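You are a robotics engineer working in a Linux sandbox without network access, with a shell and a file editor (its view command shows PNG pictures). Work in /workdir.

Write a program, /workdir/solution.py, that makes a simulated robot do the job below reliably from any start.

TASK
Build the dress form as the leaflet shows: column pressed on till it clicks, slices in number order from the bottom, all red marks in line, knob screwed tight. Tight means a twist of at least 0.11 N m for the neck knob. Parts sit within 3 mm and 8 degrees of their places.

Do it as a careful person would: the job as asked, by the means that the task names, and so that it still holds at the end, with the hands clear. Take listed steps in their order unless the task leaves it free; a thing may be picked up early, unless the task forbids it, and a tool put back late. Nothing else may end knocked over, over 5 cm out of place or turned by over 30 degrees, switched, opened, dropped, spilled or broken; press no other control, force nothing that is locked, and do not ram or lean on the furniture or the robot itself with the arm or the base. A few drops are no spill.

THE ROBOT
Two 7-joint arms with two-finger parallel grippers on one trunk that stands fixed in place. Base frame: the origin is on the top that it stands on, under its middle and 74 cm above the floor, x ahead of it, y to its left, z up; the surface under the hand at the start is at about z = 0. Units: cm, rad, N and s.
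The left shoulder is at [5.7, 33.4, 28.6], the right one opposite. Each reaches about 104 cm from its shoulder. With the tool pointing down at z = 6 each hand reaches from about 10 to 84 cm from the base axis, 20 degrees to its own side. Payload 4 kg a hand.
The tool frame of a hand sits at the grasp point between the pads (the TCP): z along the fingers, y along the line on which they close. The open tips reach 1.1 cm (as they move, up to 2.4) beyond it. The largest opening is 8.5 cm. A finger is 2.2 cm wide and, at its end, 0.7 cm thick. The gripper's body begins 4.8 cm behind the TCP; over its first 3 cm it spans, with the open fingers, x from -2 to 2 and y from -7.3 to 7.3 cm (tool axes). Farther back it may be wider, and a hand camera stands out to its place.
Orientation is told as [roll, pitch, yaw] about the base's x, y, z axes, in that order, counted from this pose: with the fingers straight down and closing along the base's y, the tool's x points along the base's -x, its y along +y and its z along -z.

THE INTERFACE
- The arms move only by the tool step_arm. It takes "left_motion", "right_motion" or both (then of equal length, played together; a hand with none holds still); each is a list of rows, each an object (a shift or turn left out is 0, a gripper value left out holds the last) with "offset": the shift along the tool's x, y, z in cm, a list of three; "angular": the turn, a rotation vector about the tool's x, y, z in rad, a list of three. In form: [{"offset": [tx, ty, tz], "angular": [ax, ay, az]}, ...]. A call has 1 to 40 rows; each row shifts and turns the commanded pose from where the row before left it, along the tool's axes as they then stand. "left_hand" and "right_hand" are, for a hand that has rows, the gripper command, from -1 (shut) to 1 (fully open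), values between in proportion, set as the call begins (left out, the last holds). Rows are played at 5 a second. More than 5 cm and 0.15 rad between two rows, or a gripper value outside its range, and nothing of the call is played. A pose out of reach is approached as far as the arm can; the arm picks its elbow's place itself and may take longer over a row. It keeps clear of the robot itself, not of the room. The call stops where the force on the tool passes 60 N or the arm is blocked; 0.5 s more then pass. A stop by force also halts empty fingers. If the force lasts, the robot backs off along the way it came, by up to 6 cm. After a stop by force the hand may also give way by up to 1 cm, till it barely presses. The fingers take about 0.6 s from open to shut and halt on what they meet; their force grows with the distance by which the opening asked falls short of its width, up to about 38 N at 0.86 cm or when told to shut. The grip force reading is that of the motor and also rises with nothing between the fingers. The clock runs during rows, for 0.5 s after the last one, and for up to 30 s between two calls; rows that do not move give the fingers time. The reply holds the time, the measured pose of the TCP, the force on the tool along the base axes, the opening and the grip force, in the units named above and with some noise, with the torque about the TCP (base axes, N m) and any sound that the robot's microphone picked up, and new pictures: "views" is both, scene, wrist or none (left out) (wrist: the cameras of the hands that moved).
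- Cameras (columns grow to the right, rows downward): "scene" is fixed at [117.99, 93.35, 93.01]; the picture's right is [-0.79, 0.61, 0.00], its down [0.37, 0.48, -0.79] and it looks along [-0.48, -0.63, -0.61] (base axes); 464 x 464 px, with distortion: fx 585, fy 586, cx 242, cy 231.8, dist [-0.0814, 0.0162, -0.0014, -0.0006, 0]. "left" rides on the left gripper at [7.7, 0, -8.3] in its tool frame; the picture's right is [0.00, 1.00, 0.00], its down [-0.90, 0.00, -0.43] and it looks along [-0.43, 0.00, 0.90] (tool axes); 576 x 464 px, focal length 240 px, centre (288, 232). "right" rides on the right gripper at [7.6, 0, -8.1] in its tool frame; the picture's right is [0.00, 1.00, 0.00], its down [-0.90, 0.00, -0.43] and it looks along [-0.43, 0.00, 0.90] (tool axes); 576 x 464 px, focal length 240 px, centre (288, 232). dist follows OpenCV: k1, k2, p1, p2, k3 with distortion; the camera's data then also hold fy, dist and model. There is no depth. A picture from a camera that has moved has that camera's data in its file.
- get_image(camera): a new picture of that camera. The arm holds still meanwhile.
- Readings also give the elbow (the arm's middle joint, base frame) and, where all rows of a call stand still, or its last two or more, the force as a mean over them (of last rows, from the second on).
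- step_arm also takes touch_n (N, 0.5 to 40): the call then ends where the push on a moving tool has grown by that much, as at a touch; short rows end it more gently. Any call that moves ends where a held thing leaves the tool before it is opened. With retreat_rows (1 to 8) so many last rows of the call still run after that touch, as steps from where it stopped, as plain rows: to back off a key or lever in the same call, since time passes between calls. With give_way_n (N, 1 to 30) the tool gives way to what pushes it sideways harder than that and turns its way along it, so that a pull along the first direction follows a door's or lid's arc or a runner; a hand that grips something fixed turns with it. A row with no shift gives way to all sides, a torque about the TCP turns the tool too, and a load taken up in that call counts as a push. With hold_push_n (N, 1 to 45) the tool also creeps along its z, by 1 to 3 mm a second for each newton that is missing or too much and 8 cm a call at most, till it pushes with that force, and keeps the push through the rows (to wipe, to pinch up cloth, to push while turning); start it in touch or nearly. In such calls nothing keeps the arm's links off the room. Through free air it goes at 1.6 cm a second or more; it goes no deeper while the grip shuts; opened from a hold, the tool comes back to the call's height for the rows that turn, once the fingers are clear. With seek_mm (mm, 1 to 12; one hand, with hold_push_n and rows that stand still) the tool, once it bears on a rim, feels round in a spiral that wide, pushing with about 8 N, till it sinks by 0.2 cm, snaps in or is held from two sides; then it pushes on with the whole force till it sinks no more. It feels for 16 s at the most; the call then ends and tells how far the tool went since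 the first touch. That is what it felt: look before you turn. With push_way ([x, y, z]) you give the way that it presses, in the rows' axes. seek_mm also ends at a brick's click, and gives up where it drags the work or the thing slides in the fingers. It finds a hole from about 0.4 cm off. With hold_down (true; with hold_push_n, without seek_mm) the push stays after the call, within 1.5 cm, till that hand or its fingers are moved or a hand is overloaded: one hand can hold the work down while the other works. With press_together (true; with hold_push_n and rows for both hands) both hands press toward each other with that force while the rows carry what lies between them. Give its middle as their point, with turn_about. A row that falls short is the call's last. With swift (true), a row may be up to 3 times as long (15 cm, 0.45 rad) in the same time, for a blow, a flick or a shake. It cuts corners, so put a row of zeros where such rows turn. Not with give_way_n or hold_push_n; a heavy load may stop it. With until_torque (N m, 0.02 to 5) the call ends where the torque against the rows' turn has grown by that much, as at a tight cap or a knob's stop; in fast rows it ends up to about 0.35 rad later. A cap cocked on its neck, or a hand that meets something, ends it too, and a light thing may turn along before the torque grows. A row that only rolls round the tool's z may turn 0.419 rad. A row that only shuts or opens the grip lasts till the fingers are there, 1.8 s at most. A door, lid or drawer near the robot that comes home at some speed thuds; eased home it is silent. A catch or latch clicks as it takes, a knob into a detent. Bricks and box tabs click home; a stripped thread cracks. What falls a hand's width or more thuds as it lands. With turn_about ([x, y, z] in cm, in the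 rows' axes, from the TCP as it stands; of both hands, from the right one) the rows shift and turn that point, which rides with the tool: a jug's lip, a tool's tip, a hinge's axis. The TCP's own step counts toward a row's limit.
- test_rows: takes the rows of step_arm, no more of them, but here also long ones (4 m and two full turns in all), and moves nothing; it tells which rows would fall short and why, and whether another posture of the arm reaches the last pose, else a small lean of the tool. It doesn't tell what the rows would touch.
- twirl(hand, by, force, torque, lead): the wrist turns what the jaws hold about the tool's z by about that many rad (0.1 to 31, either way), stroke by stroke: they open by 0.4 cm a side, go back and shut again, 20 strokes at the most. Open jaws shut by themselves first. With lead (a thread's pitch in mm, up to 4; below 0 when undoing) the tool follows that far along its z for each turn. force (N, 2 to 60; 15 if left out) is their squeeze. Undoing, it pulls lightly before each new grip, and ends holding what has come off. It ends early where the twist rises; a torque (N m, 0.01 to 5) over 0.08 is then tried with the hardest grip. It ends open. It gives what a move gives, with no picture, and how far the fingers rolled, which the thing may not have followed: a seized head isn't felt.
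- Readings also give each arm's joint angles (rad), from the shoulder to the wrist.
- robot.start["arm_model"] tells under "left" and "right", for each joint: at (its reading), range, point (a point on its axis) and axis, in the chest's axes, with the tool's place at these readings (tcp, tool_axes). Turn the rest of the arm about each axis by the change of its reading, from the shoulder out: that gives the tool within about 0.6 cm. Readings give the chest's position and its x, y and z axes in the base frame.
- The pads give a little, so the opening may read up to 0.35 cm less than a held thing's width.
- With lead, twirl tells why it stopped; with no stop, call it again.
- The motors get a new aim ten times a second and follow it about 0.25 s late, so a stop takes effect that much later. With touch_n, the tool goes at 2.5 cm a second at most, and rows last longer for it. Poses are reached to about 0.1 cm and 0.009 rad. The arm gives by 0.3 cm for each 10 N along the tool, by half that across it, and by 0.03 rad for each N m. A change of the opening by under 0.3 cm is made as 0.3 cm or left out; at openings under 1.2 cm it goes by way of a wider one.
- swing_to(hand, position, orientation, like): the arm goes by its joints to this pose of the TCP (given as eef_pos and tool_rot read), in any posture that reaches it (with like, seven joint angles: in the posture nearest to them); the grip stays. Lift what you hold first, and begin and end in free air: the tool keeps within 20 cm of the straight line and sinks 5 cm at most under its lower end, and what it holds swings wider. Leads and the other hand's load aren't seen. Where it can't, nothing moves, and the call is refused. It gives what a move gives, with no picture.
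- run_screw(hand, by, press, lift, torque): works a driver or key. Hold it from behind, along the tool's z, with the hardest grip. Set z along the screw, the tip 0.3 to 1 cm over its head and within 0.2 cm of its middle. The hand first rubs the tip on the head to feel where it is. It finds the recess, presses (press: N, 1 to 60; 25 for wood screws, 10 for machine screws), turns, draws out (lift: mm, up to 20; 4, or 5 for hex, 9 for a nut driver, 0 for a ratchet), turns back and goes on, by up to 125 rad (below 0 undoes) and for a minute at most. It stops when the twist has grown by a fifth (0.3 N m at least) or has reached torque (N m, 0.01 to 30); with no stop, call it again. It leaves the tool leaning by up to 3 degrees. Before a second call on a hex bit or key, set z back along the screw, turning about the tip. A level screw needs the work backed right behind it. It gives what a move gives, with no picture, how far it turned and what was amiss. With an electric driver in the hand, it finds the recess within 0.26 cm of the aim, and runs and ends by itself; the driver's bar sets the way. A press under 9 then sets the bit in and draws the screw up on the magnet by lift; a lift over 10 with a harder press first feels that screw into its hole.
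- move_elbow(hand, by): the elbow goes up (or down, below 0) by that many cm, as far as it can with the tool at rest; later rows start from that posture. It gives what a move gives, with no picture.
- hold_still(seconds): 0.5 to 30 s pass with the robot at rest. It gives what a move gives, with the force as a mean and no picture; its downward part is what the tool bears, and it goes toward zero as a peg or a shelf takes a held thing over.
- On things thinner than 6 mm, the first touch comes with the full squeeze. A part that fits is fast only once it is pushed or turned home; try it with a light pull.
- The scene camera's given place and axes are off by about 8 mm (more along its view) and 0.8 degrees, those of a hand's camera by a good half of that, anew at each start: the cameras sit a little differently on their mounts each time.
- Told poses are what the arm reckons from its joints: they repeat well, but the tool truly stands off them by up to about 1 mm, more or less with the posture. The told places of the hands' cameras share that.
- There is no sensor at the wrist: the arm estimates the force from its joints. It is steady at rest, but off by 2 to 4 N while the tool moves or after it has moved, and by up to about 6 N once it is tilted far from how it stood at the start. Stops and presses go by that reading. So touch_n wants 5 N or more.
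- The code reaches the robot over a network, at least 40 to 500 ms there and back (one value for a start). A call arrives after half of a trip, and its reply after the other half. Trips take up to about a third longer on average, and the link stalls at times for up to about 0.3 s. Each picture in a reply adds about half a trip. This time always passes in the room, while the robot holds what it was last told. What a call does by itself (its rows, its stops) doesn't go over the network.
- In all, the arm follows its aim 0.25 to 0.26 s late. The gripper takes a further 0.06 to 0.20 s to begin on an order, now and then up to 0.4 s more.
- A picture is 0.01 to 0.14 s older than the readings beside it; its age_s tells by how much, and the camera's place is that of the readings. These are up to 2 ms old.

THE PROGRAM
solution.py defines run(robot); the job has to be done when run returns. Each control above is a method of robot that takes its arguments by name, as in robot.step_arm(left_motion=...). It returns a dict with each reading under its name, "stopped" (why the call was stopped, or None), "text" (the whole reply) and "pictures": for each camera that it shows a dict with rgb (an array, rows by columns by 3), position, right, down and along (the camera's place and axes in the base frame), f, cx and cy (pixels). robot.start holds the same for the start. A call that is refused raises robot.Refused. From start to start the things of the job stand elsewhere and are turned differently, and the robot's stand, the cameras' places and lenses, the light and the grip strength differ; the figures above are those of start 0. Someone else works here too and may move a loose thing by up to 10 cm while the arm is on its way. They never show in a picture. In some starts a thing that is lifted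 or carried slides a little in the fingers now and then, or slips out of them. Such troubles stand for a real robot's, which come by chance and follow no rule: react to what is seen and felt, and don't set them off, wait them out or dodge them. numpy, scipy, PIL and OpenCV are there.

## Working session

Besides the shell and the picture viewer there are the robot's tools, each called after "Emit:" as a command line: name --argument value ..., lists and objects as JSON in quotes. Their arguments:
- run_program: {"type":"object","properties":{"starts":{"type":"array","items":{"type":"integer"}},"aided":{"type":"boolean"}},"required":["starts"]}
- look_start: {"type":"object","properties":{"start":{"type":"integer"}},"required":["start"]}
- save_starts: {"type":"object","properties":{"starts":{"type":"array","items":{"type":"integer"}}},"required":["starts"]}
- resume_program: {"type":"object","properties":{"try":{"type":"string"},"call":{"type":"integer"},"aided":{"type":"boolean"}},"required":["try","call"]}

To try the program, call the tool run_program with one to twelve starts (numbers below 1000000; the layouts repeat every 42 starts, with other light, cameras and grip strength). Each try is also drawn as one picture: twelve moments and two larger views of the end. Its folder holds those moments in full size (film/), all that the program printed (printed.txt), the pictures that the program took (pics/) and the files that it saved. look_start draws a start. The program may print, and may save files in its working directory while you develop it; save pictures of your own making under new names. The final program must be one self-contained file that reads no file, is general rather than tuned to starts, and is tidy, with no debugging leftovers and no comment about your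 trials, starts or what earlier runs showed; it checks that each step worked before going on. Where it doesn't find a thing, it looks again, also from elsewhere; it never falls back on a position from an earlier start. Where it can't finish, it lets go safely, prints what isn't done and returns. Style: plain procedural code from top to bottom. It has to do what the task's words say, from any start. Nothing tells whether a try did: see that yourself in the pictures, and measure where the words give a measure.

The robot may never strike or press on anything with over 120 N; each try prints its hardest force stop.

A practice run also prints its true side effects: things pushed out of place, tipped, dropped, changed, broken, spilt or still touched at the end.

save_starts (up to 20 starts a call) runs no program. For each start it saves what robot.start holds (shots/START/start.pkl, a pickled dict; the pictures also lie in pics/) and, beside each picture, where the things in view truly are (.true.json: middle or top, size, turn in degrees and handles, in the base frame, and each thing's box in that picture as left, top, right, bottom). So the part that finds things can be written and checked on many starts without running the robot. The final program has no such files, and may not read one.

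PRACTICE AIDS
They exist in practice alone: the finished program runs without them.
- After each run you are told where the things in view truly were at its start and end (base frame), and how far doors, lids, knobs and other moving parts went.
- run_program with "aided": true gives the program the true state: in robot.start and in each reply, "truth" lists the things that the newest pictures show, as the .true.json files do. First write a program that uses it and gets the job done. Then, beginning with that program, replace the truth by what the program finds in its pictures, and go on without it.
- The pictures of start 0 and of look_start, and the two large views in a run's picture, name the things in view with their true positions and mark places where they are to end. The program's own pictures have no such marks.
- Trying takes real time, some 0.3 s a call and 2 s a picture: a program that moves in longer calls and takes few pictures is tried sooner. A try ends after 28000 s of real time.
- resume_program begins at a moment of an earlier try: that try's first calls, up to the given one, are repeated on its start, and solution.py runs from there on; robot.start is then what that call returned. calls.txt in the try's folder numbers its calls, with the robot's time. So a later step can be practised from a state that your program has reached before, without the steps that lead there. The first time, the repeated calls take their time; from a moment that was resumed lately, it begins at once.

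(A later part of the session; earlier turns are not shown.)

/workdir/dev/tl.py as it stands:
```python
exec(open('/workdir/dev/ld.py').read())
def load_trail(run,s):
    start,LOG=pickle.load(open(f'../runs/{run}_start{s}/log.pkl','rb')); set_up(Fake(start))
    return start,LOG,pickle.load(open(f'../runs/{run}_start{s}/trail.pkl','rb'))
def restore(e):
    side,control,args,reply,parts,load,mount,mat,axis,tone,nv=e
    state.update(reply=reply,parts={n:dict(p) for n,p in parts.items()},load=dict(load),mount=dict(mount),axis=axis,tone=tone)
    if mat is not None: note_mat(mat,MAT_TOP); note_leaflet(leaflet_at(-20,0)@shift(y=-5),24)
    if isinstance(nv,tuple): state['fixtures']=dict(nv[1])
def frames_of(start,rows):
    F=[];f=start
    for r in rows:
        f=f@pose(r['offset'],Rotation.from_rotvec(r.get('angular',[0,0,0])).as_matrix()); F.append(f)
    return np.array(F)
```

Emit:
run_program --starts '[73,79,501,612,723,834,945,1056,1167,1278,1389,1500]' --aided false

```text
start 73: the program ran to its end; ended at 1082 s after 458 calls; force stops 0; side effects: none; picture: runs/025_start73/film.png
truly, at the start (base frame, cm): form foot middle [50.3, -7.3, 2.7], turned -136.0 degrees; form slice middle [55.2, 7.4, 2.2], turned 39.0 degrees; form slice middle [30.9, -3.0, 2.2], turned 52.0 degrees; form slice middle [36.9, -20.7, 2.2], turned -96.0 degrees; form slice middle [54.5, 21.3, 2.2], turned -120.0 degrees; form slice middle [47.8, -19.1, 2.2], turned 135.0 degrees; form slice middle [74.3, 25.0, 2.2], turned -118.0 degrees; form slice middle [87.0, 17.5, 1.8], turned 143.0 degrees; form slice middle [23.6, -37.8, 1.9], turned -95.0 degrees; form slice middle [64.1, 2.0, 2.2], turned -118.0 degrees; form slice middle [23.4, -11.4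, 2.2], turned 49.0 degrees; form slice middle [21.6, -25.6, 2.2], turned -52.0 degrees; form slice middle [75.1, 13.6, 2.2], turned -130.0 degrees; form slice middle [45.5, 11.4, 2.2], turned 47.0 degrees; form slice middle [30.7, -31.6, 3.4], turned -141.0 degrees; form neck middle [36.8, -8.6, 2.2], turned -134.0 degrees
truly, at the end (base frame, cm): form foot middle [50.4, -7.3, 2.7], turned -136.0 degrees; form slice middle [50.5, -7.4, 8.2], turned -137.0 degrees; form slice middle [50.6, -7.5, 9.4], turned -137.0 degrees; form slice middle [50.5, -7.3, 10.6], turned -137.0 degrees; form slice middle [50.4, -7.3, 11.8], turned -137.0 degrees; form slice middle [50.3, -7.2, 13.0], turned -137.0 degrees; form slice middle [50.3, -7.2, 14.2], turned -138.0 degrees; form slice middle [50.3, -7.2, 15.4], turned -137.0 degrees; form slice middle [50.2, -7.2, 16.6], turned -138.0 degrees; form slice middle [50.1, -7.0, 17.8], turned -138.0 degrees; form slice middle [50.1, -7.0, 19.0], turned -138.0 degrees; form slice middle [50.3, -7.2, 20.2], turned -138.0 degrees; form slice middle [50.5, -7.3, 21.4], turned -138.0 degrees; form slice middle [50.6, -7.3, 22.6], turned -138.0 degrees; form slice middle [50.6, -7.3, 25.0], turned -138.0 degrees; form neck middle [50.5, -7.2, 25.1], turned -154.0 degrees
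The dress form is built and its knob is tight.

start 79: the program ran to its end; ended at 329 s after 178 calls; force stops 0; side effects: df column on the floor; picture: runs/025_start79/film.png
truly, at the start (base frame, cm): form foot middle [49.1, 2.5, 2.7], turned 135.0 degrees; form slice middle [38.6, 9.2, 2.2], turned 129.0 degrees; form slice middle [53.7, -19.3, 2.2], turned -104.0 degrees; form slice middle [74.8, -12.4, 2.2], turned 34.0 degrees; form slice middle [23.5, 9.4, 2.2], turned -82.0 degrees; form slice middle [71.0, -2.6, 2.2], turned -98.0 degrees; form slice middle [24.6, 33.4, 2.2], turned 18.0 degrees; form slice middle [30.8, 17.5, 2.2], turned 142.0 degrees; form slice middle [80.4, -25.9, 1.8], turned 81.0 degrees; form slice middle [51.6, 18.3, 2.1], turned 17.0 degrees; form slice middle [63.4, -26.5, 2.2], turned 119.0 degrees; form slice middle [56.1, -7.8, 2.2], turned 129.0 degrees; form slice middle [38.0, 29.2, 2.2], turned 101.0 degrees; form slice middle [31.7, 2.3, 2.2], turned 132.0 degrees; form slice middle [64.0, -16.0, 3.4], turned 135.0 degrees; form neck middle [88.8, -19.1, 1.1], turned -151.0 degrees
truly, at the end (base frame, cm): form foot middle [49.1, 2.5, 2.7], turned 135.0 degrees; form slice middle [38.6, 9.2, 2.2], turned 129.0 degrees; form slice middle [53.7, -19.3, 2.2], turned -104.0 degrees; form slice middle [74.8, -12.4, 2.2], turned 34.0 degrees; form slice middle [23.5, 9.4, 2.2], turned -82.0 degrees; form slice middle [71.0, -2.6, 2.2], turned -98.0 degrees; form slice middle [24.6, 33.4, 2.2], turned 18.0 degrees; form slice middle [30.8, 17.5, 2.2], turned 142.0 degrees; form slice middle [80.4, -25.9, 1.8], turned 81.0 degrees; form slice middle [51.6, 18.3, 2.1], turned 17.0 degrees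; form slice middle [63.4, -26.5, 2.2], turned 119.0 degrees; form slice middle [56.1, -7.8, 2.2], turned 129.0 degrees; form slice middle [38.0, 29.2, 2.2], turned 101.0 degrees; form slice middle [31.7, 2.3, 2.2], turned 132.0 degrees; form slice middle [64.0, -16.0, 3.4], turned 135.0 degrees; form neck middle [88.8, -19.1, 1.1], turned -151.0 degrees
Not in place: column, slice 1, slice 2, slice 3, slice 4, slice 5, slice 6, slice 7, slice 8, slice 9, slice 10, slice 11, slice 12, slice 13, slice 14, neck, collar, knob

start 501: the program ran to its end; ended at 1001 s after 435 calls; force stops 0; side effects: none; picture: runs/025_start501/film.png
truly, at the start (base frame, cm): form foot middle [45.6, 6.0, 2.7], turned 135.0 degrees; form slice middle [35.1, 12.8, 2.2], turned 129.0 degrees; form slice middle [59.6, -28.8, 2.2], turned -165.0 degrees; form slice middle [71.8, -3.4, 2.2], turned 103.0 degrees; form slice middle [20.2, 14.0, 2.2], turned 135.0 degrees; form slice middle [58.4, -1.4, 2.2], turned 150.0 degrees; form slice middle [12.4, 20.5, 2.2], turned 137.0 degrees; form slice middle [28.8, 21.2, 2.2], turned -88.0 degrees; form slice middle [77.1, -21.6, 1.9], turned 157.0 degrees; form slice middle [42.4, 20.1, 2.2], turned 135.0 degrees; form slice middle [53.9, -19.1, 2.2], turned 139.0 degrees; form slice middle [53.1, -8.4, 2.2], turned -137.0 degrees; form slice middle [34.6, 33.0, 2.2], turned 78.0 degrees; form slice middle [28.2, 5.9, 2.2], turned 132.0 degrees; form slice middle [60.5, -12.5, 3.4], turned 135.0 degrees; form neck middle [47.0, -5.8, 2.2], turned 22.0 degrees
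truly, at the end (base frame, cm): form foot middle [45.6, 6.0, 2.7], turned 135.0 degrees; form slice middle [45.5, 5.9, 8.2], turned 135.0 degrees; form slice middle [45.5, 5.8, 9.4], turned 135.0 degrees; form slice middle [45.6, 5.9, 10.6], turned 135.0 degrees; form slice middle [45.6, 6.0, 11.8], turned 135.0 degrees; form slice middle [45.7, 6.0, 13.0], turned 135.0 degrees; form slice middle [45.7, 6.1, 14.2], turned 135.0 degrees; form slice middle [45.6, 6.1, 15.4], turned 135.0 degrees; form slice middle [45.7, 6.2, 16.6], turned 134.0 degrees; form slice middle [45.8, 6.3, 17.8], turned 135.0 degrees; form slice middle [45.9, 6.3, 19.0], turned 135.0 degrees; form slice middle [45.7, 6.1, 20.2], turned 134.0 degrees; form slice middle [45.6, 6.0, 21.4], turned 134.0 degrees; form slice middle [45.5, 6.0, 22.6], turned 134.0 degrees; form slice middle [45.5, 6.0, 25.0], turned 134.0 degrees; form neck middle [45.6, 6.1, 25.1], turned 31.0 degrees
The dress form is built and its knob is tight.

start 612: the program ran to its end; ended at 1033 s after 462 calls; force stops 0; side effects: none; picture: runs/025_start612/film.png
truly, at the start (base frame, cm): form foot middle [56.5, 2.0, 2.7], turned 90.0 degrees; form slice middle [53.9, 14.2, 2.2], turned 84.0 degrees; form slice middle [43.6, -7.1, 2.2], turned -62.0 degrees; form slice middle [67.8, -18.9, 2.2], turned 171.0 degrees; form slice middle [41.2, 32.9, 2.2], turned 105.0 degrees; form slice middle [56.4, -20.9, 2.2], turned -11.0 degrees; form slice middle [55.8, 46.8, 1.0], turned 75.0 degrees; form slice middle [51.0, 24.1, 2.2], turned -103.0 degrees; form slice middle [69.8, -37.5, 1.9], turned -93.0 degrees; form slice middle [68.9, 11.3, 2.2], turned 159.0 degrees; form slice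 middle [44.8, -34.5, 2.2], turned -97.0 degrees; form slice middle [66.2, -26.9, 2.2], turned -8.0 degrees; form slice middle [68.3, 35.8, 2.2], turned 87.0 degrees; form slice middle [44.1, 14.2, 2.2], turned 87.0 degrees; form slice middle [52.6, -32.9, 3.4], turned -64.0 degrees; form neck middle [68.8, -9.7, 2.2], turned -174.0 degrees
truly, at the end (base frame, cm): form foot middle [56.5, 2.0, 2.7], turned 90.0 degrees; form slice middle [56.4, 2.0, 8.2], turned 91.0 degrees; form slice middle [56.3, 2.0, 9.4], turned 91.0 degrees; form slice middle [56.5, 2.0, 10.6], turned 91.0 degrees; form slice middle [56.6, 2.0, 11.8], turned 91.0 degrees; form slice middle [56.7, 1.9, 13.0], turned 91.0 degrees; form slice middle [56.7, 1.9, 14.2], turned 91.0 degrees; form slice middle [56.7, 1.9, 15.4], turned 91.0 degrees; form slice middle [56.8, 1.9, 16.6], turned 91.0 degrees; form slice middle [57.0, 1.9, 17.8], turned 91.0 degrees; form slice middle [57.0, 2.0, 19.0], turned 90.0 degrees; form slice middle [56.8, 2.0, 20.2], turned 90.0 degrees; form slice middle [56.6, 1.9, 21.4], turned 90.0 degrees; form slice middle [56.5, 1.9, 22.6], turned 90.0 degrees; form slice middle [56.5, 1.9, 25.0], turned 90.0 degrees; form neck middle [56.6, 1.9, 25.1], turned -163.0 degrees
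The dress form is built and its knob is tight.

start 723: the program ran to its end; ended at 1118 s after 468 calls; force stops 0; side effects: none; picture: runs/025_start723/film.png
truly, at the start (base frame, cm): form foot middle [45.6, 6.0, 2.7], turned 135.0 degrees; form slice middle [35.1, 12.8, 2.2], turned 129.0 degrees; form slice middle [45.4, -11.5, 2.2], turned 142.0 degrees; form slice middle [65.8, -4.3, 2.2], turned -43.0 degrees; form slice middle [13.3, 11.8, 1.9], turned 47.0 degrees; form slice middle [61.0, 4.8, 2.2], turned -125.0 degrees; form slice middle [10.7, 26.0, 2.2], turned 37.0 degrees; form slice middle [27.4, 41.6, 2.2], turned 174.0 degrees; form slice middle [67.8, -27.8, 2.2], turned -123.0 degrees; form slice middle [23.7, 20.4, 2.2], turned 166.0 degrees; form slice middle [53.9, -19.1, 2.2], turned 139.0 degrees; form slice middle [52.6, -4.3, 2.2], turned 129.0 degrees; form slice middle [32.9, 30.2, 2.2], turned -20.0 degrees; form slice middle [28.2, 5.9, 2.2], turned 132.0 degrees; form slice middle [60.3, -23.5, 3.4], turned 41.0 degrees; form neck middle [72.8, 0.1, 1.1], turned -39.0 degrees
truly, at the end (base frame, cm): form foot middle [45.6, 6.0, 2.7], turned 135.0 degrees; form slice middle [45.5, 5.9, 8.2], turned 136.0 degrees; form slice middle [45.5, 5.9, 9.4], turned 136.0 degrees; form slice middle [45.5, 6.0, 10.6], turned 136.0 degrees; form slice middle [45.6, 6.0, 11.8], turned 136.0 degrees; form slice middle [45.6, 6.0, 13.0], turned 136.0 degrees; form slice middle [45.6, 6.0, 14.2], turned 136.0 degrees; form slice middle [45.6, 6.0, 15.4], turned 136.0 degrees; form slice middle [45.7, 6.1, 16.6], turned 136.0 degrees; form slice middle [45.7, 6.2, 17.8], turned 136.0 degrees; form slice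 middle [45.8, 6.3, 19.0], turned 136.0 degrees; form slice middle [45.6, 6.1, 20.2], turned 136.0 degrees; form slice middle [45.5, 6.0, 21.4], turned 136.0 degrees; form slice middle [45.5, 5.9, 22.6], turned 136.0 degrees; form slice middle [45.5, 6.0, 25.0], turned 136.0 degrees; form neck middle [45.5, 6.1, 25.1], turned -36.0 degrees
The dress form is built and its knob is tight.

start 834: the program ran to its end; ended at 1038 s after 409 calls; force stops 0; side effects: none; picture: runs/025_start834/film.png
truly, at the start (base frame, cm): form foot middle [56.5, 2.0, 2.7], turned 90.0 degrees; form slice middle [53.9, 14.2, 2.2], turned 84.0 degrees; form slice middle [44.2, -6.7, 2.2], turned 61.0 degrees; form slice middle [68.4, -21.2, 2.2], turned 107.0 degrees; form slice middle [43.2, 27.4, 2.2], turned -116.0 degrees; form slice middle [67.1, -8.4, 2.2], turned 69.0 degrees; form slice middle [43.7, 39.0, 2.2], turned 66.0 degrees; form slice middle [54.1, 25.6, 2.2], turned 97.0 degrees; form slice middle [68.3, -35.8, 2.2], turned 54.0 degrees; form slice middle [64.2, 14.2, 2.2], turned 90.0 degrees; form slice middle [44.6, -21.6, 2.2], turned 94.0 degrees; form slice middle [56.8, -10.4, 2.2], turned -33.0 degrees; form slice middle [61.4, 25.1, 2.2], turned 75.0 degrees; form slice middle [44.1, 14.2, 2.2], turned 87.0 degrees; form slice middle [44.6, -32.4, 3.4], turned 42.0 degrees; form neck middle [55.7, -23.6, 2.2], turned 62.0 degrees
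truly, at the end (base frame, cm): form foot middle [56.5, 2.0, 2.7], turned 90.0 degrees; form slice middle [56.4, 2.0, 8.2], turned 90.0 degrees; form slice middle [56.3, 2.0, 9.4], turned 90.0 degrees; form slice middle [56.5, 2.1, 10.6], turned 90.0 degrees; form slice middle [56.6, 2.1, 11.8], turned 90.0 degrees; form slice middle [56.6, 2.1, 13.0], turned 90.0 degrees; form slice middle [56.6, 2.2, 14.2], turned 90.0 degrees; form slice middle [56.6, 2.2, 15.4], turned 90.0 degrees; form slice middle [56.7, 2.2, 16.6], turned 91.0 degrees; form slice middle [56.9, 2.2, 17.8], turned 90.0 degrees; form slice middle [56.9, 2.2, 19.0], turned 90.0 degrees; form slice middle [56.6, 2.1, 20.2], turned 90.0 degrees; form slice middle [56.5, 2.1, 21.4], turned 90.0 degrees; form slice middle [56.4, 2.1, 22.6], turned 90.0 degrees; form slice middle [56.5, 2.1, 25.0], turned 90.0 degrees; form neck middle [56.6, 2.1, 25.1], turned 56.0 degrees
The dress form is built and its knob is tight.

start 945: the program ran to its end; ended at 1021 s after 437 calls; force stops 0; side effects: none; picture: runs/025_start945/film.png
truly, at the start (base frame, cm): form foot middle [51.5, 7.0, 2.7], turned 90.0 degrees; form slice middle [48.9, 19.2, 2.2], turned 84.0 degrees; form slice middle [39.3, -8.4, 2.2], turned 76.0 degrees; form slice middle [40.1, -31.6, 2.2], turned 152.0 degrees; form slice middle [36.1, 35.6, 2.2], turned -55.0 degrees; form slice middle [62.9, -17.4, 2.2], turned 57.0 degrees; form slice middle [43.9, 38.6, 2.2], turned -92.0 degrees; form slice middle [45.9, 30.1, 2.2], turned 76.0 degrees; form slice middle [59.4, -34.9, 1.9], turned 70.0 degrees; form slice middle [58.3, 24.2, 2.2], turned -101.0 degrees; form slice middle [41.6, -19.3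, 2.2], turned 14.0 degrees; form slice middle [56.9, -4.6, 2.2], turned 139.0 degrees; form slice middle [62.6, 34.3, 2.2], turned -76.0 degrees; form slice middle [39.1, 19.2, 2.2], turned 87.0 degrees; form slice middle [48.2, -9.2, 3.4], turned -92.0 degrees; form neck middle [50.3, -24.4, 2.2], turned 68.0 degrees
truly, at the end (base frame, cm): form foot middle [51.5, 7.0, 2.7], turned 90.0 degrees; form slice middle [51.4, 7.0, 8.2], turned 91.0 degrees; form slice middle [51.2, 7.0, 9.4], turned 91.0 degrees; form slice middle [51.4, 7.0, 10.6], turned 91.0 degrees; form slice middle [51.5, 6.9, 11.8], turned 91.0 degrees; form slice middle [51.6, 6.9, 13.0], turned 91.0 degrees; form slice middle [51.6, 6.9, 14.2], turned 91.0 degrees; form slice middle [51.6, 6.9, 15.4], turned 91.0 degrees; form slice middle [51.7, 6.9, 16.6], turned 91.0 degrees; form slice middle [51.9, 6.9, 17.8], turned 91.0 degrees; form slice middle [51.9, 6.9, 19.0], turned 91.0 degrees; form slice middle [51.6, 6.9, 20.2], turned 91.0 degrees; form slice middle [51.4, 6.9, 21.4], turned 91.0 degrees; form slice middle [51.3, 6.8, 22.6], turned 91.0 degrees; form slice middle [51.4, 6.8, 25.0], turned 91.0 degrees; form neck middle [51.4, 6.8, 25.1], turned 48.0 degrees
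The dress form is built and its knob is tight.

start 1056: the program ran to its end; ended at 1052 s after 440 calls; force stops 0; side effects: none; picture: runs/025_start1056/film.png
truly, at the start (base frame, cm): form foot middle [51.5, 7.0, 2.7], turned 90.0 degrees; form slice middle [47.1, 18.8, 2.2], turned -50.0 degrees; form slice middle [38.1, -8.5, 2.2], turned 96.0 degrees; form slice middle [56.7, -14.7, 2.2], turned -77.0 degrees; form slice middle [36.8, 35.3, 2.2], turned -139.0 degrees; form slice middle [58.9, -5.2, 2.2], turned 94.0 degrees; form slice middle [51.5, 38.7, 2.2], turned -126.0 degrees; form slice middle [64.8, 43.8, 1.9], turned 83.0 degrees; form slice middle [46.7, -33.2, 2.2], turned -35.0 degrees; form slice middle [62.0, 19.1, 2.2], turned -74.0 degrees; form slice middle [40.3, -20.5, 2.2], turned 38.0 degrees; form slice middle [50.1, -4.6, 2.2], turned -26.0 degrees; form slice middle [61.5, 35.1, 2.2], turned 154.0 degrees; form slice middle [39.1, 19.2, 2.2], turned 87.0 degrees; form slice middle [60.6, -26.5, 3.4], turned 170.0 degrees; form neck middle [60.4, -35.6, 1.1], turned -1.0 degrees
truly, at the end (base frame, cm): form foot middle [51.5, 7.0, 2.7], turned 90.0 degrees; form slice middle [51.4, 7.0, 8.2], turned 90.0 degrees; form slice middle [51.3, 7.0, 9.4], turned 90.0 degrees; form slice middle [51.5, 7.0, 10.6], turned 90.0 degrees; form slice middle [51.6, 7.0, 11.8], turned 90.0 degrees; form slice middle [51.7, 7.0, 13.0], turned 90.0 degrees; form slice middle [51.7, 6.9, 14.2], turned 90.0 degrees; form slice middle [51.7, 7.0, 15.4], turned 91.0 degrees; form slice middle [51.8, 7.0, 16.6], turned 90.0 degrees; form slice middle [52.0, 7.0, 17.8], turned 90.0 degrees; form slice middle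 [52.1, 7.0, 19.0], turned 90.0 degrees; form slice middle [51.8, 7.0, 20.2], turned 90.0 degrees; form slice middle [51.6, 7.0, 21.4], turned 90.0 degrees; form slice middle [51.5, 7.0, 22.6], turned 90.0 degrees; form slice middle [51.5, 7.0, 25.0], turned 90.0 degrees; form neck middle [51.6, 6.9, 25.1], turned -8.0 degrees
The dress form is built and its knob is tight.

start 1167: the program ran to its end; ended at 1228 s after 474 calls; force stops 0; side effects: none; picture: runs/025_start1167/film.png
truly, at the start (base frame, cm): form foot middle [47.0, -0.4, 2.7], turned 143.0 degrees; form slice middle [55.2, 7.3, 2.2], turned 39.0 degrees; form slice middle [30.9, -3.0, 2.2], turned 52.0 degrees; form slice middle [37.6, -30.9, 2.2], turned 23.0 degrees; form slice middle [60.7, 26.9, 2.2], turned -26.0 degrees; form slice middle [45.5, -20.6, 2.2], turned -14.0 degrees; form slice middle [85.3, 23.2, 1.0], turned 124.0 degrees; form slice middle [63.4, 15.2, 2.2], turned 52.0 degrees; form slice middle [19.8, -22.9, 2.2], turned 152.0 degrees; form slice middle [62.5, 0.0, 2.2], turned 45.0 degrees; form slice middle [23.4, -11.5, 2.2], turned 49.0 degrees; form slice middle [37.6, -11.5, 2.2], turned 150.0 degrees; form slice middle [72.2, 7.7, 2.2], turned -42.0 degrees; form slice middle [50.5, 18.7, 2.2], turned 34.0 degrees; form slice middle [32.4, -17.4, 3.4], turned 144.0 degrees; form neck middle [24.3, -32.9, 2.2], turned 59.0 degrees
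truly, at the end (base frame, cm): form foot middle [44.1, -5.8, 2.7], turned 145.0 degrees; form slice middle [44.0, -5.9, 8.2], turned 145.0 degrees; form slice middle [44.0, -6.0, 9.4], turned 145.0 degrees; form slice middle [44.1, -5.8, 10.6], turned 145.0 degrees; form slice middle [44.2, -5.7, 11.8], turned 144.0 degrees; form slice middle [44.2, -5.7, 13.0], turned 145.0 degrees; form slice middle [44.2, -5.7, 14.2], turned 145.0 degrees; form slice middle [44.2, -5.6, 15.4], turned 144.0 degrees; form slice middle [44.3, -5.6, 16.6], turned 145.0 degrees; form slice middle [44.4, -5.4, 17.8], turned 145.0 degrees; form slice middle [44.5, -5.4, 19.0], turned 145.0 degrees; form slice middle [44.3, -5.7, 20.2], turned 145.0 degrees; form slice middle [44.2, -5.9, 21.4], turned 144.0 degrees; form slice middle [44.1, -5.9, 22.6], turned 144.0 degrees; form slice middle [44.1, -5.9, 25.0], turned 145.0 degrees; form neck middle [44.1, -5.9, 25.1], turned 49.0 degrees
The dress form is built and its knob is tight.

start 1278: the program ran to its end; ended at 1077 s after 455 calls; force stops 0; side effects: none; picture: runs/025_start1278/film.png
truly, at the start (base frame, cm): form foot middle [49.1, 2.5, 2.7], turned 135.0 degrees; form slice middle [38.6, 9.2, 2.2], turned 129.0 degrees; form slice middle [48.9, -15.0, 2.2], turned 142.0 degrees; form slice middle [70.0, -5.8, 2.2], turned 65.0 degrees; form slice middle [23.8, 10.5, 2.2], turned 135.0 degrees; form slice middle [66.4, 3.6, 2.0], turned -136.0 degrees; form slice middle [14.6, 21.0, 2.2], turned 143.0 degrees; form slice middle [25.8, 38.4, 1.8], turned -143.0 degrees; form slice middle [84.8, -20.6, 2.0], turned -23.0 degrees; form slice middle [53.3, 17.3, 1.9], turned 112.0 degrees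; form slice middle [63.8, -28.5, 2.2], turned 171.0 degrees; form slice middle [56.1, -7.8, 2.2], turned 129.0 degrees; form slice middle [34.2, 25.2, 2.2], turned 121.0 degrees; form slice middle [31.7, 2.3, 2.2], turned 132.0 degrees; form slice middle [75.3, -23.5, 3.4], turned 137.0 degrees; form neck middle [77.3, -13.4, 2.2], turned -4.0 degrees
truly, at the end (base frame, cm): form foot middle [49.1, 2.5, 2.7], turned 135.0 degrees; form slice middle [49.0, 2.4, 8.2], turned 136.0 degrees; form slice middle [49.0, 2.4, 9.4], turned 136.0 degrees; form slice middle [49.0, 2.5, 10.6], turned 136.0 degrees; form slice middle [49.1, 2.6, 11.8], turned 136.0 degrees; form slice middle [49.2, 2.6, 13.0], turned 136.0 degrees; form slice middle [49.2, 2.6, 14.2], turned 136.0 degrees; form slice middle [49.2, 2.7, 15.4], turned 136.0 degrees; form slice middle [49.3, 2.7, 16.6], turned 136.0 degrees; form slice middle [49.4, 2.9, 17.8], turned 136.0 degrees; form slice middle [49.4, 2.9, 19.0], turned 136.0 degrees; form slice middle [49.2, 2.7, 20.2], turned 137.0 degrees; form slice middle [49.1, 2.5, 21.4], turned 137.0 degrees; form slice middle [49.0, 2.4, 22.6], turned 137.0 degrees; form slice middle [49.1, 2.4, 25.0], turned 137.0 degrees; form neck middle [49.2, 2.5, 25.1], turned -27.0 degrees
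The dress form is built and its knob is tight.

start 1389: the program ran to its end; ended at 983 s after 451 calls; force stops 0; side effects: none; picture: runs/025_start1389/film.png
truly, at the start (base frame, cm): form foot middle [56.5, 12.0, 2.7], turned 90.0 degrees; form slice middle [53.9, 24.2, 2.2], turned 84.0 degrees; form slice middle [44.0, -0.2, 2.2], turned 97.0 degrees; form slice middle [63.7, -11.6, 2.2], turned 87.0 degrees; form slice middle [39.4, 38.3, 2.2], turned -150.0 degrees; form slice middle [64.8, -2.5, 2.2], turned 27.0 degrees; form slice middle [59.4, 48.9, 2.2], turned 138.0 degrees; form slice middle [54.1, 35.6, 2.2], turned 97.0 degrees; form slice middle [52.6, -29.4, 2.1], turned 134.0 degrees; form slice middle [66.4, 24.2, 2.2], turned -89.0 degrees; form slice middle [69.7, -21.6, 1.9], turned 82.0 degrees; form slice middle [54.1, -0.2, 2.2], turned 84.0 degrees; form slice middle [67.4, 37.6, 2.2], turned -174.0 degrees; form slice middle [42.1, 19.6, 2.2], turned -93.0 degrees; form slice middle [52.1, -20.4, 3.4], turned 162.0 degrees; form neck middle [61.8, -26.8, 2.2], turned -41.0 degrees
truly, at the end (base frame, cm): form foot middle [56.5, 12.0, 2.7], turned 90.0 degrees; form slice middle [56.4, 12.0, 8.2], turned 90.0 degrees; form slice middle [56.3, 12.0, 9.4], turned 90.0 degrees; form slice middle [56.4, 12.0, 10.6], turned 90.0 degrees; form slice middle [56.5, 12.0, 11.8], turned 89.0 degrees; form slice middle [56.6, 12.0, 13.0], turned 89.0 degrees; form slice middle [56.6, 12.0, 14.2], turned 89.0 degrees; form slice middle [56.7, 11.9, 15.4], turned 89.0 degrees; form slice middle [56.7, 11.9, 16.6], turned 89.0 degrees; form slice middle [56.9, 11.9, 17.8], turned 89.0 degrees; form slice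 middle [56.9, 11.9, 19.0], turned 89.0 degrees; form slice middle [56.6, 11.9, 20.2], turned 89.0 degrees; form slice middle [56.5, 11.9, 21.4], turned 89.0 degrees; form slice middle [56.4, 11.9, 22.6], turned 90.0 degrees; form slice middle [56.4, 11.9, 25.0], turned 90.0 degrees; form neck middle [56.5, 11.9, 25.1], turned -80.0 degrees
The dress form is built and its knob is tight.

start 1500: the program ran to its end; ended at 871 s after 405 calls; force stops 0; side effects: none; picture: runs/025_start1500/film.png
truly, at the start (base frame, cm): form foot middle [56.5, 2.0, 2.7], turned 90.0 degrees; form slice middle [53.2, 15.1, 2.2], turned 96.0 degrees; form slice middle [44.0, -10.2, 2.2], turned 97.0 degrees; form slice middle [63.7, -21.6, 2.2], turned 87.0 degrees; form slice middle [44.2, 25.6, 2.2], turned 90.0 degrees; form slice middle [63.9, -10.2, 2.2], turned 94.0 degrees; form slice middle [61.6, 45.7, 1.0], turned 167.0 degrees; form slice middle [54.3, 28.1, 2.2], turned -97.0 degrees; form slice middle [68.9, -39.9, 1.9], turned 49.0 degrees; form slice middle [67.7, 12.9, 2.2], turned 55.0 degrees; form slice middle [44.7, -27.6, 2.2], turned -121.0 degrees; form slice middle [54.1, -10.2, 2.2], turned 84.0 degrees; form slice middle [66.5, 31.1, 2.2], turned -160.0 degrees; form slice middle [44.1, 14.2, 2.2], turned 87.0 degrees; form slice middle [55.7, -22.9, 3.4], turned 144.0 degrees; form neck middle [61.1, -30.0, 2.2], turned 66.0 degrees
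truly, at the end (base frame, cm): form foot middle [56.5, 2.0, 2.7], turned 90.0 degrees; form slice middle [56.4, 2.0, 8.2], turned 91.0 degrees; form slice middle [56.3, 2.1, 9.4], turned 91.0 degrees; form slice middle [56.5, 2.1, 10.6], turned 91.0 degrees; form slice middle [56.6, 2.0, 11.8], turned 91.0 degrees; form slice middle [56.6, 2.0, 13.0], turned 91.0 degrees; form slice middle [56.6, 2.0, 14.2], turned 91.0 degrees; form slice middle [56.7, 2.0, 15.4], turned 90.0 degrees; form slice middle [56.8, 2.0, 16.6], turned 90.0 degrees; form slice middle [56.9, 2.0, 17.8], turned 91.0 degrees; form slice middle [57.0, 2.0, 19.0], turned 91.0 degrees; form slice middle [56.7, 2.0, 20.2], turned 91.0 degrees; form slice middle [56.5, 2.0, 21.4], turned 91.0 degrees; form slice middle [56.5, 2.1, 22.6], turned 91.0 degrees; form slice middle [56.5, 2.0, 25.0], turned 91.0 degrees; form neck middle [56.7, 2.0, 25.1], turned 152.0 degrees
The dress form is built and its knob is tight.
```

```bash
cd /workdir; cmp solution.py dev/final_v2.py && echo same; ls runs/025_start79 runs/025_start79/pics | head -120; cat runs/025_start79/printed.txt; cut -c1-260 runs/025_start79/calls.txt | sed -n 1,110p
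```

```text
same
runs/025_start79:
calls.txt
film
film.png
pics
printed.txt
solution.py

runs/025_start79/pics:
000_left.json
000_left.png
000_right.json
000_right.png
000_scene.json
000_scene.png
008_scene.json
008_scene.png
009_scene.json
009_scene.png
012_left.json
012_left.png
014_left.json
014_left.png
016_left.json
016_left.png
019_left.json
019_left.png
021_left.json
021_left.png
025_left.json
025_left.png
032_right.json
032_right.png
034_right.json
034_right.png
037_right.json
037_right.png
039_right.json
039_right.png
043_right.json
043_right.png
047_right.json
047_right.png
050_right.json
050_right.png
052_right.json
052_right.png
056_left.json
056_left.png
065_left.json
065_left.png
067_left.json
067_left.png
069_left.json
069_left.png
072_left.json
072_left.png
074_left.json
074_left.png
076_left.json
076_left.png
079_left.json
079_left.png
081_left.json
081_left.png
083_left.json
083_left.png
085_left.json
085_left.png
088_left.json
088_left.png
092_right.json
092_right.png
094_right.json
094_right.png
097_right.json
097_right.png
101_right.json
101_right.png
103_right.json
103_right.png
105_right.json
105_right.png
107_right.json
107_right.png
110_right.json
110_right.png
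112_right.json
112_right.png
114_right.json
114_right.png
116_right.json
116_right.png
118_right.json
118_right.png
121_right.json
121_right.png
123_right.json
123_right.png
125_right.json
125_right.png
127_right.json
127_right.png
129_right.json
129_right.png
132_right.json
132_right.png
134_right.json
134_right.png
136_right.json
136_right.png
138_right.json
138_right.png
141_right.json
141_right.png
143_right.json
143_right.png
145_right.json
145_right.png
147_right.json
Not in place: column, slice 1, slice 2, slice 3, slice 4, slice 5, slice 6, slice 7, slice 8, slice 9, slice 10, slice 11, slice 12, slice 13, slice 14, neck, collar, knob
1 9.1 s step_arm
2 11.0 s step_arm
3 19.8 s step_arm
4 21.3 s step_arm
5 23.5 s swing_to
6 23.6 s get_image
7 23.8 s get_image
8 32.3 s step_arm
9 32.4 s get_image
10 34.5 s step_arm
11 34.6 s get_image
12 36.9 s step_arm
13 37.0 s get_image
14 38.9 s step_arm
15 39.0 s get_image
16 43.2 s step_arm
17 43.3 s get_image
18 47.6 s step_arm
19 49.1 s move_elbow
20 49.1 s get_image
21 52.6 s step_arm
22 54.6 s swing_to
23 61.1 s step_arm
24 63.3 s move_elbow
25 63.4 s get_image
26 66.1 s step_arm
27 66.2 s get_image
28 68.4 s step_arm
29 68.5 s get_image
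30 70.4 s step_arm
31 70.5 s get_image
32 74.8 s step_arm
33 76.7 s move_elbow
34 76.8 s get_image
35 84.1 s step_arm
36 86.3 s move_elbow
37 86.4 s get_image
38 103.6 s step_arm
39 103.7 s get_image
40 105.7 s step_arm
41 105.8 s get_image
42 112.0 s step_arm
43 115.8 s step_arm
44 115.8 s get_image
45 116.9 s step_arm
46 118.7 s step_arm
47 120.3 s step_arm
48 121.7 s step_arm
49 123.3 s hold_still
50 126.0 s step_arm
51 126.1 s get_image
52 128.2 s step_arm
53 128.3 s get_image
54 131.9 s step_arm
55 131.9 s get_image
56 133.7 s step_arm
57 133.8 s get_image
58 135.9 s step_arm
59 136.0 s get_image
60 140.6 s step_arm
61 140.7 s get_image
62 143.1 s step_arm
63 143.1 s get_image
64 145.5 s step_arm
65 145.6 s get_image
66 147.5 s step_arm
67 147.6 s get_image
68 150.5 s step_arm
69 150.6 s get_image
70 152.5 s step_arm
71 152.6 s get_image
72 156.3 s step_arm
73 159.2 s step_arm
74 159.3 s get_image
75 161.6 s step_arm
76 161.7 s get_image
77 181.4 s step_arm
78 181.5 s get_image
79 189.0 s step_arm
80 191.5 s move_elbow
81 191.6 s get_image
82 194.6 s step_arm
83 194.7 s get_image
84 196.8 s step_arm
85 196.9 s get_image
86 199.6 s step_arm
87 199.7 s get_image
88 201.8 s step_arm
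89 201.9 s get_image
90 204.2 s step_arm
91 204.3 s get_image
92 206.5 s step_arm
93 206.6 s get_image
94 209.1 s step_arm
95 209.2 s get_image
96 211.5 s step_arm
97 211.6 s get_image
98 214.3 s step_arm
99 214.4 s get_image
100 216.5 s step_arm
101 216.6 s get_image
102 218.9 s step_arm
103 219.0 s get_image
104 221.1 s step_arm
105 221.2 s get_image
106 223.3 s step_arm
107 223.3 s get_image
108 225.6 s step_arm
109 225.7 s get_image
110 227.8 s step_arm
```

View /workdir/runs/025_start79/film.png

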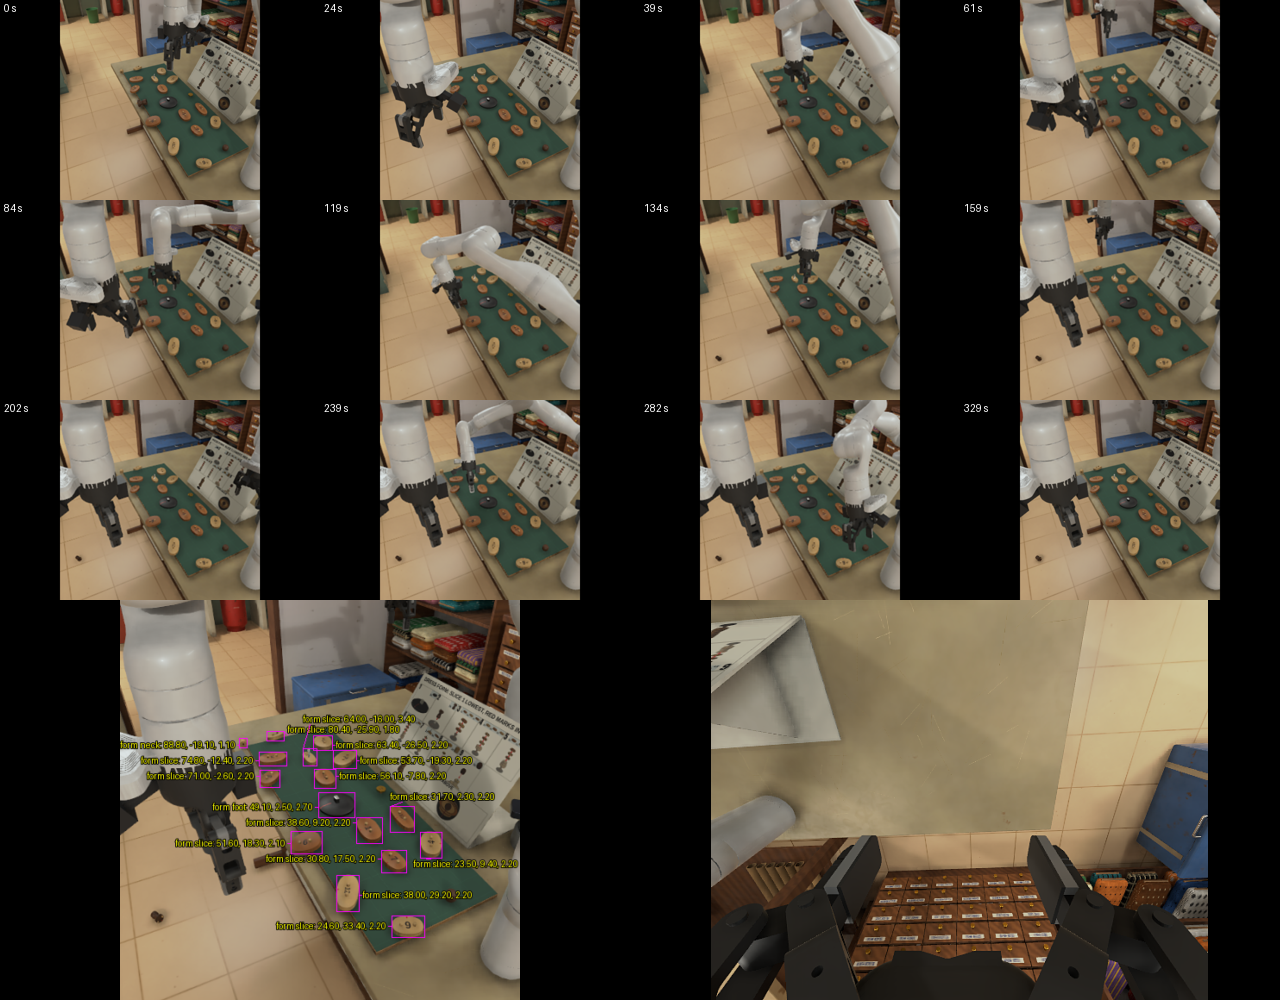

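```bash
cd /workdir; ls runs/025_start79/film; python3 - <<'EOF'
import cv2,numpy as np,glob
d='runs/025_start79/'
ims=[cv2.imread(d+'pics/%s_left.png'%k) for k in ('052','056','065')  if cv2.imread(d+'pics/%s_left.png'%k) is not None]
print(sorted(glob.glob(d+'pics/0[56]*.png')))
a=[cv2.imread(f) for f in sorted(glob.glob(d+'pics/0[56]*.png'))][:4]
cv2.imwrite('/tmp/m79.png',np.vstack([np.hstack(a[:2]),np.hstack(a[2:4])]))
EOF
cat dev/mkres.py; cat dev/res.py | head -40
```

```text
00_0s.png
01_24s.png
02_39s.png
03_61s.png
04_84s.png
05_119s.png
06_134s.png
07_159s.png
08_202s.png
09_239s.png
10_282s.png
11_329s.png
['runs/025_start79/pics/050_right.png', 'runs/025_start79/pics/052_right.png', 'runs/025_start79/pics/056_left.png', 'runs/025_start79/pics/065_left.png', 'runs/025_start79/pics/067_left.png', 'runs/025_start79/pics/069_left.png']
# usage: mkres.py run start time -> res.py: a run() that carries on from that moment
import base64,zlib
exec(open('/workdir/dev/tl.py').read())
run_,s,t=sys.argv[1],sys.argv[2],float(sys.argv[3])
start,LOG,T=load_trail(run_,s)
k=[i for i,e in enumerate(T) if e[3]['t']>t][0]; e=T[k]
st={k:v for k,v in start.items() if k in('arm_model','chest position')}
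blob=base64.b64encode(zlib.compress(pickle.dumps((st,dict(parts=e[4],load=e[5],mount=e[6],mat=e[7],axis=e[8],tone=e[9],fixtures=e[10][1]))))).decode()
open('res.py','w').write('''

def run(robot):
    import pickle, base64, zlib
    st, saved = pickle.loads(zlib.decompress(base64.b64decode("%s")))
    robot.start.update(st)
    set_up(robot)
    state.update(saved)
    state["opening"] = {hand: width_of(hand) for hand in HANDS}
    try:
        tries, going = dict.fromkeys(ORDER, 0), True
        while going and missing() and tries[missing()[0]] < 14:
            tries[missing()[0]] += 1
            going = work_on(missing()[0])
        stand_back()
        print("missing", missing())
    finally:
        pickle.dump((robot.start, state["views"]), open("log.pkl", "wb"))
        pickle.dump(state["trail"], open("trail.pkl", "wb"))
'''%blob)
print(e[3]['t'],e[5],{n:p['built'] for n,p in e[4].items() if not p['built']})


def run(robot):
    global resting_axes, slice_grips
    import pickle, base64, zlib
    st, saved = pickle.loads(zlib.decompress(base64.b64decode("eJzNmXtcTOkfx7vfqF1UG5tcNhRpkS5U5zlddBBRqJ9IppqamGZSMwlJdrtqFmmSitXNJeW6pDbNc5AIKbm0LsuWLnSbSO70O3PODEma2t9vX699/qgz3+/nPPN9P9/n+306pwiFpI7RMuTYyDfgaXgz6MGc0YHsYH+OP5vF9+AbYDLi8ekCteKvr8GOaNJ5qrSgAM8Atg+dyRfdrsCk+3LIKzkah7wZ3i2bpp4y6zQGqst/C0s5sgODj82GTFdocsTAGzUX/6WebRi4Pii/1W+tCgY6Ov4yH3w/BkOVlJyupRr50XmKQTSWH100lWg2XIVtn2AYux1DxRd00iqbXPq2Kvg2hoov6F/XgoyHhRZpLgSDAiJccWkwpw8tLuM6fMjs9+kYKr74ipaIMpDtz+JIokR1JOuERlAXuOHBznPblhuSE6Df6RU4N0eNItwC6kKysJTbUJH0Y6htspp1YFY1hpqkiEYq5TZZsNyAmAxD7e6QVuLiiKYoHZTb9hTxRQYvMBTsFsmWE9/CJS2UG3MXJW4DhlpeFs2thqHWCc1RegUuYreHyGhNuC+IgzAUfQ7MJiAVaKH+wRLGLzcFbO8GAe8q6CRyzqzCQKu18iVHj6ufM4JbIKw1gRGMgXONt3wrbJ4RusqwyFP3Syl31fpvtu8sSiGsiX8mv5i0GoMVLa63Kg5do9wt2noLQjzvYLBa/ujpJ9+8xuBNO6N960OZlPsP+8phOROnEHfv1hA8zEYxYEJ8XDKNRrn/Iwos/A0GZ5rVNuvaTf4UOZ2nFMz096GTlHHUoPPkOd6BfGp1Vorzaila0c7zGHyhKSkEDpvN9KSF0j+ukGRWDHz8HvE3U2FIrECik8QjNUouURX+fgyy0BjKpPrs20ZmvN1Ogv3mTTlHk3sYrFU5TxSTOgZepDreS983AQOXvX6oid5lSlh8dbualediqHxofHKo20Q6Q/XfXV+MoT0rC++9snScyb1MuM+Tu7ZHZRlR2SLc0b6iQRQTadhAuU23UCWBA7II1hCVRVnElUWnSgKfSpUEhtrc6lZZDsupesPHFZBREIUnJE1i91KqWvFxVLVi6FSqDRB433+1qMBnRXW27cpbrVMcDAiPNEx9lb79czxY/fLaHe2YSRjMHVtZv9ImDoOte5ekEfVHuR9xt47Z6VKMgccJ150sy80wUPbA/7Dt+cuU+7FsFsv4eAkG69aIzCUYuEDtcspdR1QSqC8j7vbwjqXzj2IA9Zpf9TTnHZV2cYV92q4fI6cz9LtVE2N8j9Wg0oehytTy0RkGX9SPV3WwzruFs3uU8Udrzzq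j4pUEBHqpHy5XdEQpBtKCOMHUueXLZlPnlgJx9NH5PG0WNyBwnbGnNzuIbhzAZXL8aUFBtHV83mDPILo3mxXMCeJ6c/iJfJ4iqeTzlFk+lCSR7ygTxbeT9eLH8F34Bo6yjgqOCtF8hhtP0YezLpAuuknO14IfF0v55XmyVnwnJ6e5XcQgfzjKcPhecXYR9iF73YQzT4IqOthGaxACSbbB8qG6tr87oWI7lOgkfj/ZlArnSm1UptfRDkzI0QF693/S8YkweIrBojXgMxYTvdGbxqQFEfEzVn5OwPD5Mn47lf3tpvUa41oBP5pQ8RS9uP5MDj+Wy1PyZjO5ASyyey1iuDKWitaLsezz1fIm+CN/eWN7ZP0p0G65HB356BN/Xp6cXwruhIrtUKKT+MOmaw1ac+br/GTt+yp9xf85P4PBWMUIsFNx8lsX75DxiIJhBBEYysRR4U0fPVU6R3YaW2bM03xg9sG5UPXhJ45VOx+tKSE4xHYo0Un8IeCpgsU2aXkcOSAO58endfhX2r7kmCadI/1bjkq2Ag7nqd9QT4VCeHjF/AO8SRAZtfi3v/LGOaCF6VUiO9DzDSR1+rqj7yqOuYpc3gtHlNH1cYctRXB0Z5lAPr5duPXtOST0/QditwiB81AXJct+7kcJh95lFd9B51skHHEfOUykc5Tbpi31XXMD7Fmh7lAV1gYwoxsjVZ1PCIJn/v4wu3UhKr+ItMPIBEqHFlQUnGg6jtgsdcXLrQ3xe4VvKwMy85F4C5D1Xv4g8vp2F8nBf28AZg+QI66W7Ztr2gvHdOkcxeZlVfOim0Dwd5p79jfUALPbY6t2FZ4RbC+y2Zg+2h6V4w8T2eEoOqX7UW9Y4fWT55Aus2sPlMKtUb8pD9ISVpQir557bmbUHhY85VAcTZdHDxsyQI5vatfqqdc2fclhKp3DQlve3tFkG5yufO7XwV1CaPo7V76x9AiyOH92q7uXA/pEi7SDyVmUTmtauLUeJ1AwPsTmaVUpikek7YY1Jhwk85f3ES+LjyBjnlIcKkvcbpsOkONkmPFJrYZe8mHWD47IyGMBTfUwUEPXEnVuhD8Iqp89OJyAvHoWp0krmYMOUybt4KZYN9Z9x/WUP7MEbiNSJySYz0LVg1JjomOykeBS33l6B3mC3a8oDp72dyP7268lHEfkzrrdZjZ/yWEunUPDV+DuiwqBEMdLo6KuQBX7ezqz8KkwfOgmDfeEhajaq31oSMYlMPX+96uZHc1AM9ZOmL/3PliAK943OzMLpXk7JRzbWgDbZM0rjTvvwTqTRh/ZvS1gV9XwC/Xo0wFxNHGbvG8M7yUfFtI53OPm1Wt15MDacgs8tFMIdE53dbiV7kQW2L2ZrdMyF31RTNph4Mz5pK5+7y2LlznHkLApW882r0DwDRrTYpa1HUOUHv34WHZFomB3C5WP8VsOdU0fYD7y180OkDHshWOGdI5Ri6zmqK+rgBdOuI3YrCCEKQeKEkPTi5DieS8nutTPQYuKSTsIW2lN6pL2j903YtQJwTLP25enh05Cn+SuT8xbVoB8eKuXnOeSj1wsojhymFEPOQPkyLB+8q7BrbUbh4r4HJwiHSR1eK2/ScgJeCPaMia3SQgxS5fT2OZSRKlztombvgPafm2myA7O5twkdZuiPpgnrK1CVNYdOuWfaIpnTcoMiEy7LmBNTI8dp1uGuBpRB0hVW9Rb6wGClJ9adjCy5kkvIP040SfGZzB2bRbCxUk5UQa+pSC4yI/GqofIOPexJbpPFqJZJaQdHiyjdPGbvY/HVDgIls8FIyuvTUWVryS9D/aEiLw1891M5WRBAE5lZEnulRrjgVb6uST30jtNvYD040ifJtP85+D6KgiuOjTd2dEG5+XFr4pLPih4N3G1pZreQtTuFmkHSGsTqQvZ5FqfsOlXAbP9zgbaeytU9/mhkiSrX5CHd1LC2V25gqZnFMjImNYMuwGCtMuPGHLPtrEXkH6c6VDj5nSnTblg6N2j/pOfC2HOPnOTqzsEyJ/ldS/jDBzQVXLHRHYws6aa1MnvzlaVuXEEwZxMDp6fY4T+EPhs8niV4wK/X2rs0n4rRorzKRBGXE7ihAGCFF/QiltX11tG+nGoX59S/9TK5ACorXvRmPRSCAVDTmhxwFZkT0fbjl1G81C6FWkHP4EGUnf46NTtcp1liM5fYSBG2wyPs8qcO1LhsuD1/nv/ybsSghxyFR+GnWOMxgwQ5L4cf4T9u+4gCiy692rpEJszV9uGNe8CjZF/JSSp/QFTBr00CNjXCma7HDd2XeOM3lzrnFXSnA7TYz0iBme0gtRMRqeN1h9gxZtm15tu1ria8YE3Oq+F0N/jwUqWRzbUz+ZdKC+IBKy7Gnn51gODUJtWOVlZ8KAbhOgBRPQgIxXj8Du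3c7uJtQvJ2XLu96scmHFts3vohwhwsoZeZRg6C0VT1qiz2jmAfeye5g1Ct3/ZlcqY4kB4d7Xigy3ru0BWbF17eEcEZHk/u3btSSBAGw7P3k/oTHNPzXmRKYsOBKMwOu5G29ju1aGwmsX2kg6RnDvntEF2JYjc1Kpq0dAGDScsnqUatwDWH2yoBRPmoVOMJ281bWgDnlMMNIwJXcpxH6bBJHeoO/dOYVKGDZqmry3rtMIDcAo3F/5cjcKSxiT3dwSERXyqi77cwHKxW3cBtOF1Oz0ICiab5tPt5bGT5OWWE5enGMDmssjn8lWWsjIyff7tRdfUu0BElYcb/1AWvAR4/LTwbqFFONg3LPC5nkUjXP9iSMtCfAksCFQ5/5LQmf20Y63qDB/Q4udZ7pZ0CNzKfLPayTQctmyfqMue7wOVrHyjcULXaFqeNLa+BvaHcpWVlCCnpE5Yd5GY9HXrPmF93kbwbW6sz6yfFgGNcTGrD/x8HqguC1urlrUR5j1/krmF0E1foNyltWcTtDuw9Jz1jONw/JOWaTHMxbBtYjjzVuIm4KzIHCwKUueyV9CZjI5+BcnlyQfQOPy+wvxthlrCB2LaWk7DtlcTFgGd/bp7hjZeQqbPy1BsU3FE9166v5eww8xF7dtFuvk65lse7HyOCNLUOjv9usD9usIFJacuCVZUvx97Nfm5wLqhjmxBFTlONAu7kf1770C9be4rzDPaywtG/HwS/PHwqUlO/afH6kOnmsbwip3QasoOJTqJP8tlUV7NxS8fq0V/S4jCHNDrEQUOm0XvY4fKR5HBku8td35bTaZIM/+saPKIvW5D0T72Tfdbi1xvk7eOzj8vuvWY+nzqVuJo8fUP5XCD6NSLLFVRDY32ogXT+1w6CULvaDp4T9TPPkagPfw9dfpf8X++dH0Dfzn0SWAMHUblJ4bPUyMbxT9Oi/47aBU5NC/m/wL6NYD+6vRRabp+gOJB6Ge/xaCOMgShQgAtuO/OdLpe3cPtm7aPgcerzdin+uwWMJ4fo8FjDcIl9i5xKfcMUaz/2Cgl89VN2rKfPs0B76n/G4A9R4SDOJODqc8EZ78bsKTRShrqxesX0zJUHHFJY5Y0YEmjDakqqg4ylcElDVvSmCUNuNmxAgpMH/XrnJCGaUzlL8IepXboI/Axj/IMesDf4tuRtc3cLmHGV/kmFW+Y7CY/56t8PypNeJRJ7K1/II0yMtQ+VRNVojeTzWH8LcJEKYRGUgh1fk5c4yyj/Y8QalOEygShMpNO82XS+96ld76vmJxv2AqMXrPylB/nwePhEYNxnbsAX8/UiDM3x7MuzX28++BRoLzgkeaidiGwHIbYviuqENivocVfqFbAh2xcGfti0F048Ta20LsqBVTbO4xRsmgFRTVhYbYVDf+XXSruWRFmaKroH07Dp3zsNlxuNN/4vxfJ+04=")))
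    robot.start.update(st)
    set_up(robot)
    state.update(saved)
    state["opening"] = {hand: width_of(hand) for hand in HANDS}
    try:
        for name, amount in (("slice 2", 1.85), ("slice 3", 1.85)):
            true_axes, true_grips = resting_axes, slice_grips
            find(name)
            slice_grips = lambda n, f: [g for g in true_grips(n, f) if slant(g[0]) > 0.75 and g[1] > 4.5]
            plans = grip_plans(name)
            slice_grips = true_grips
            if plans and pick(name, plans[0]):
                resting_axes = lambda n, grip: turn(*unit(np.cross(-grip[:3, 2], UP)) * amount)
                trace("STAGED", put_down(plans[0][1]))
                resting_axes = true_axes
                state["parts"][name]["score"] = 0.0
            for k in range(8):
                trace("TRY", name, k)
                if not work_on(name) or state["parts"][name]["built"]:
                    break
            if not state["parts"][name]["built"]:
                break
        stand_back()
        print("missing", missing())
    finally:
        pickle.dump((robot.start, state["views"]), open("log.pkl", "wb"))
        pickle.dump(state["trail"], open("trail.pkl", "wb"))[ WARN:0@0.014] global loadsave.cpp:275 findDecoder imread_('runs/025_start79/pics/052_left.png'): can't open/read file: check file path/integrity
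```

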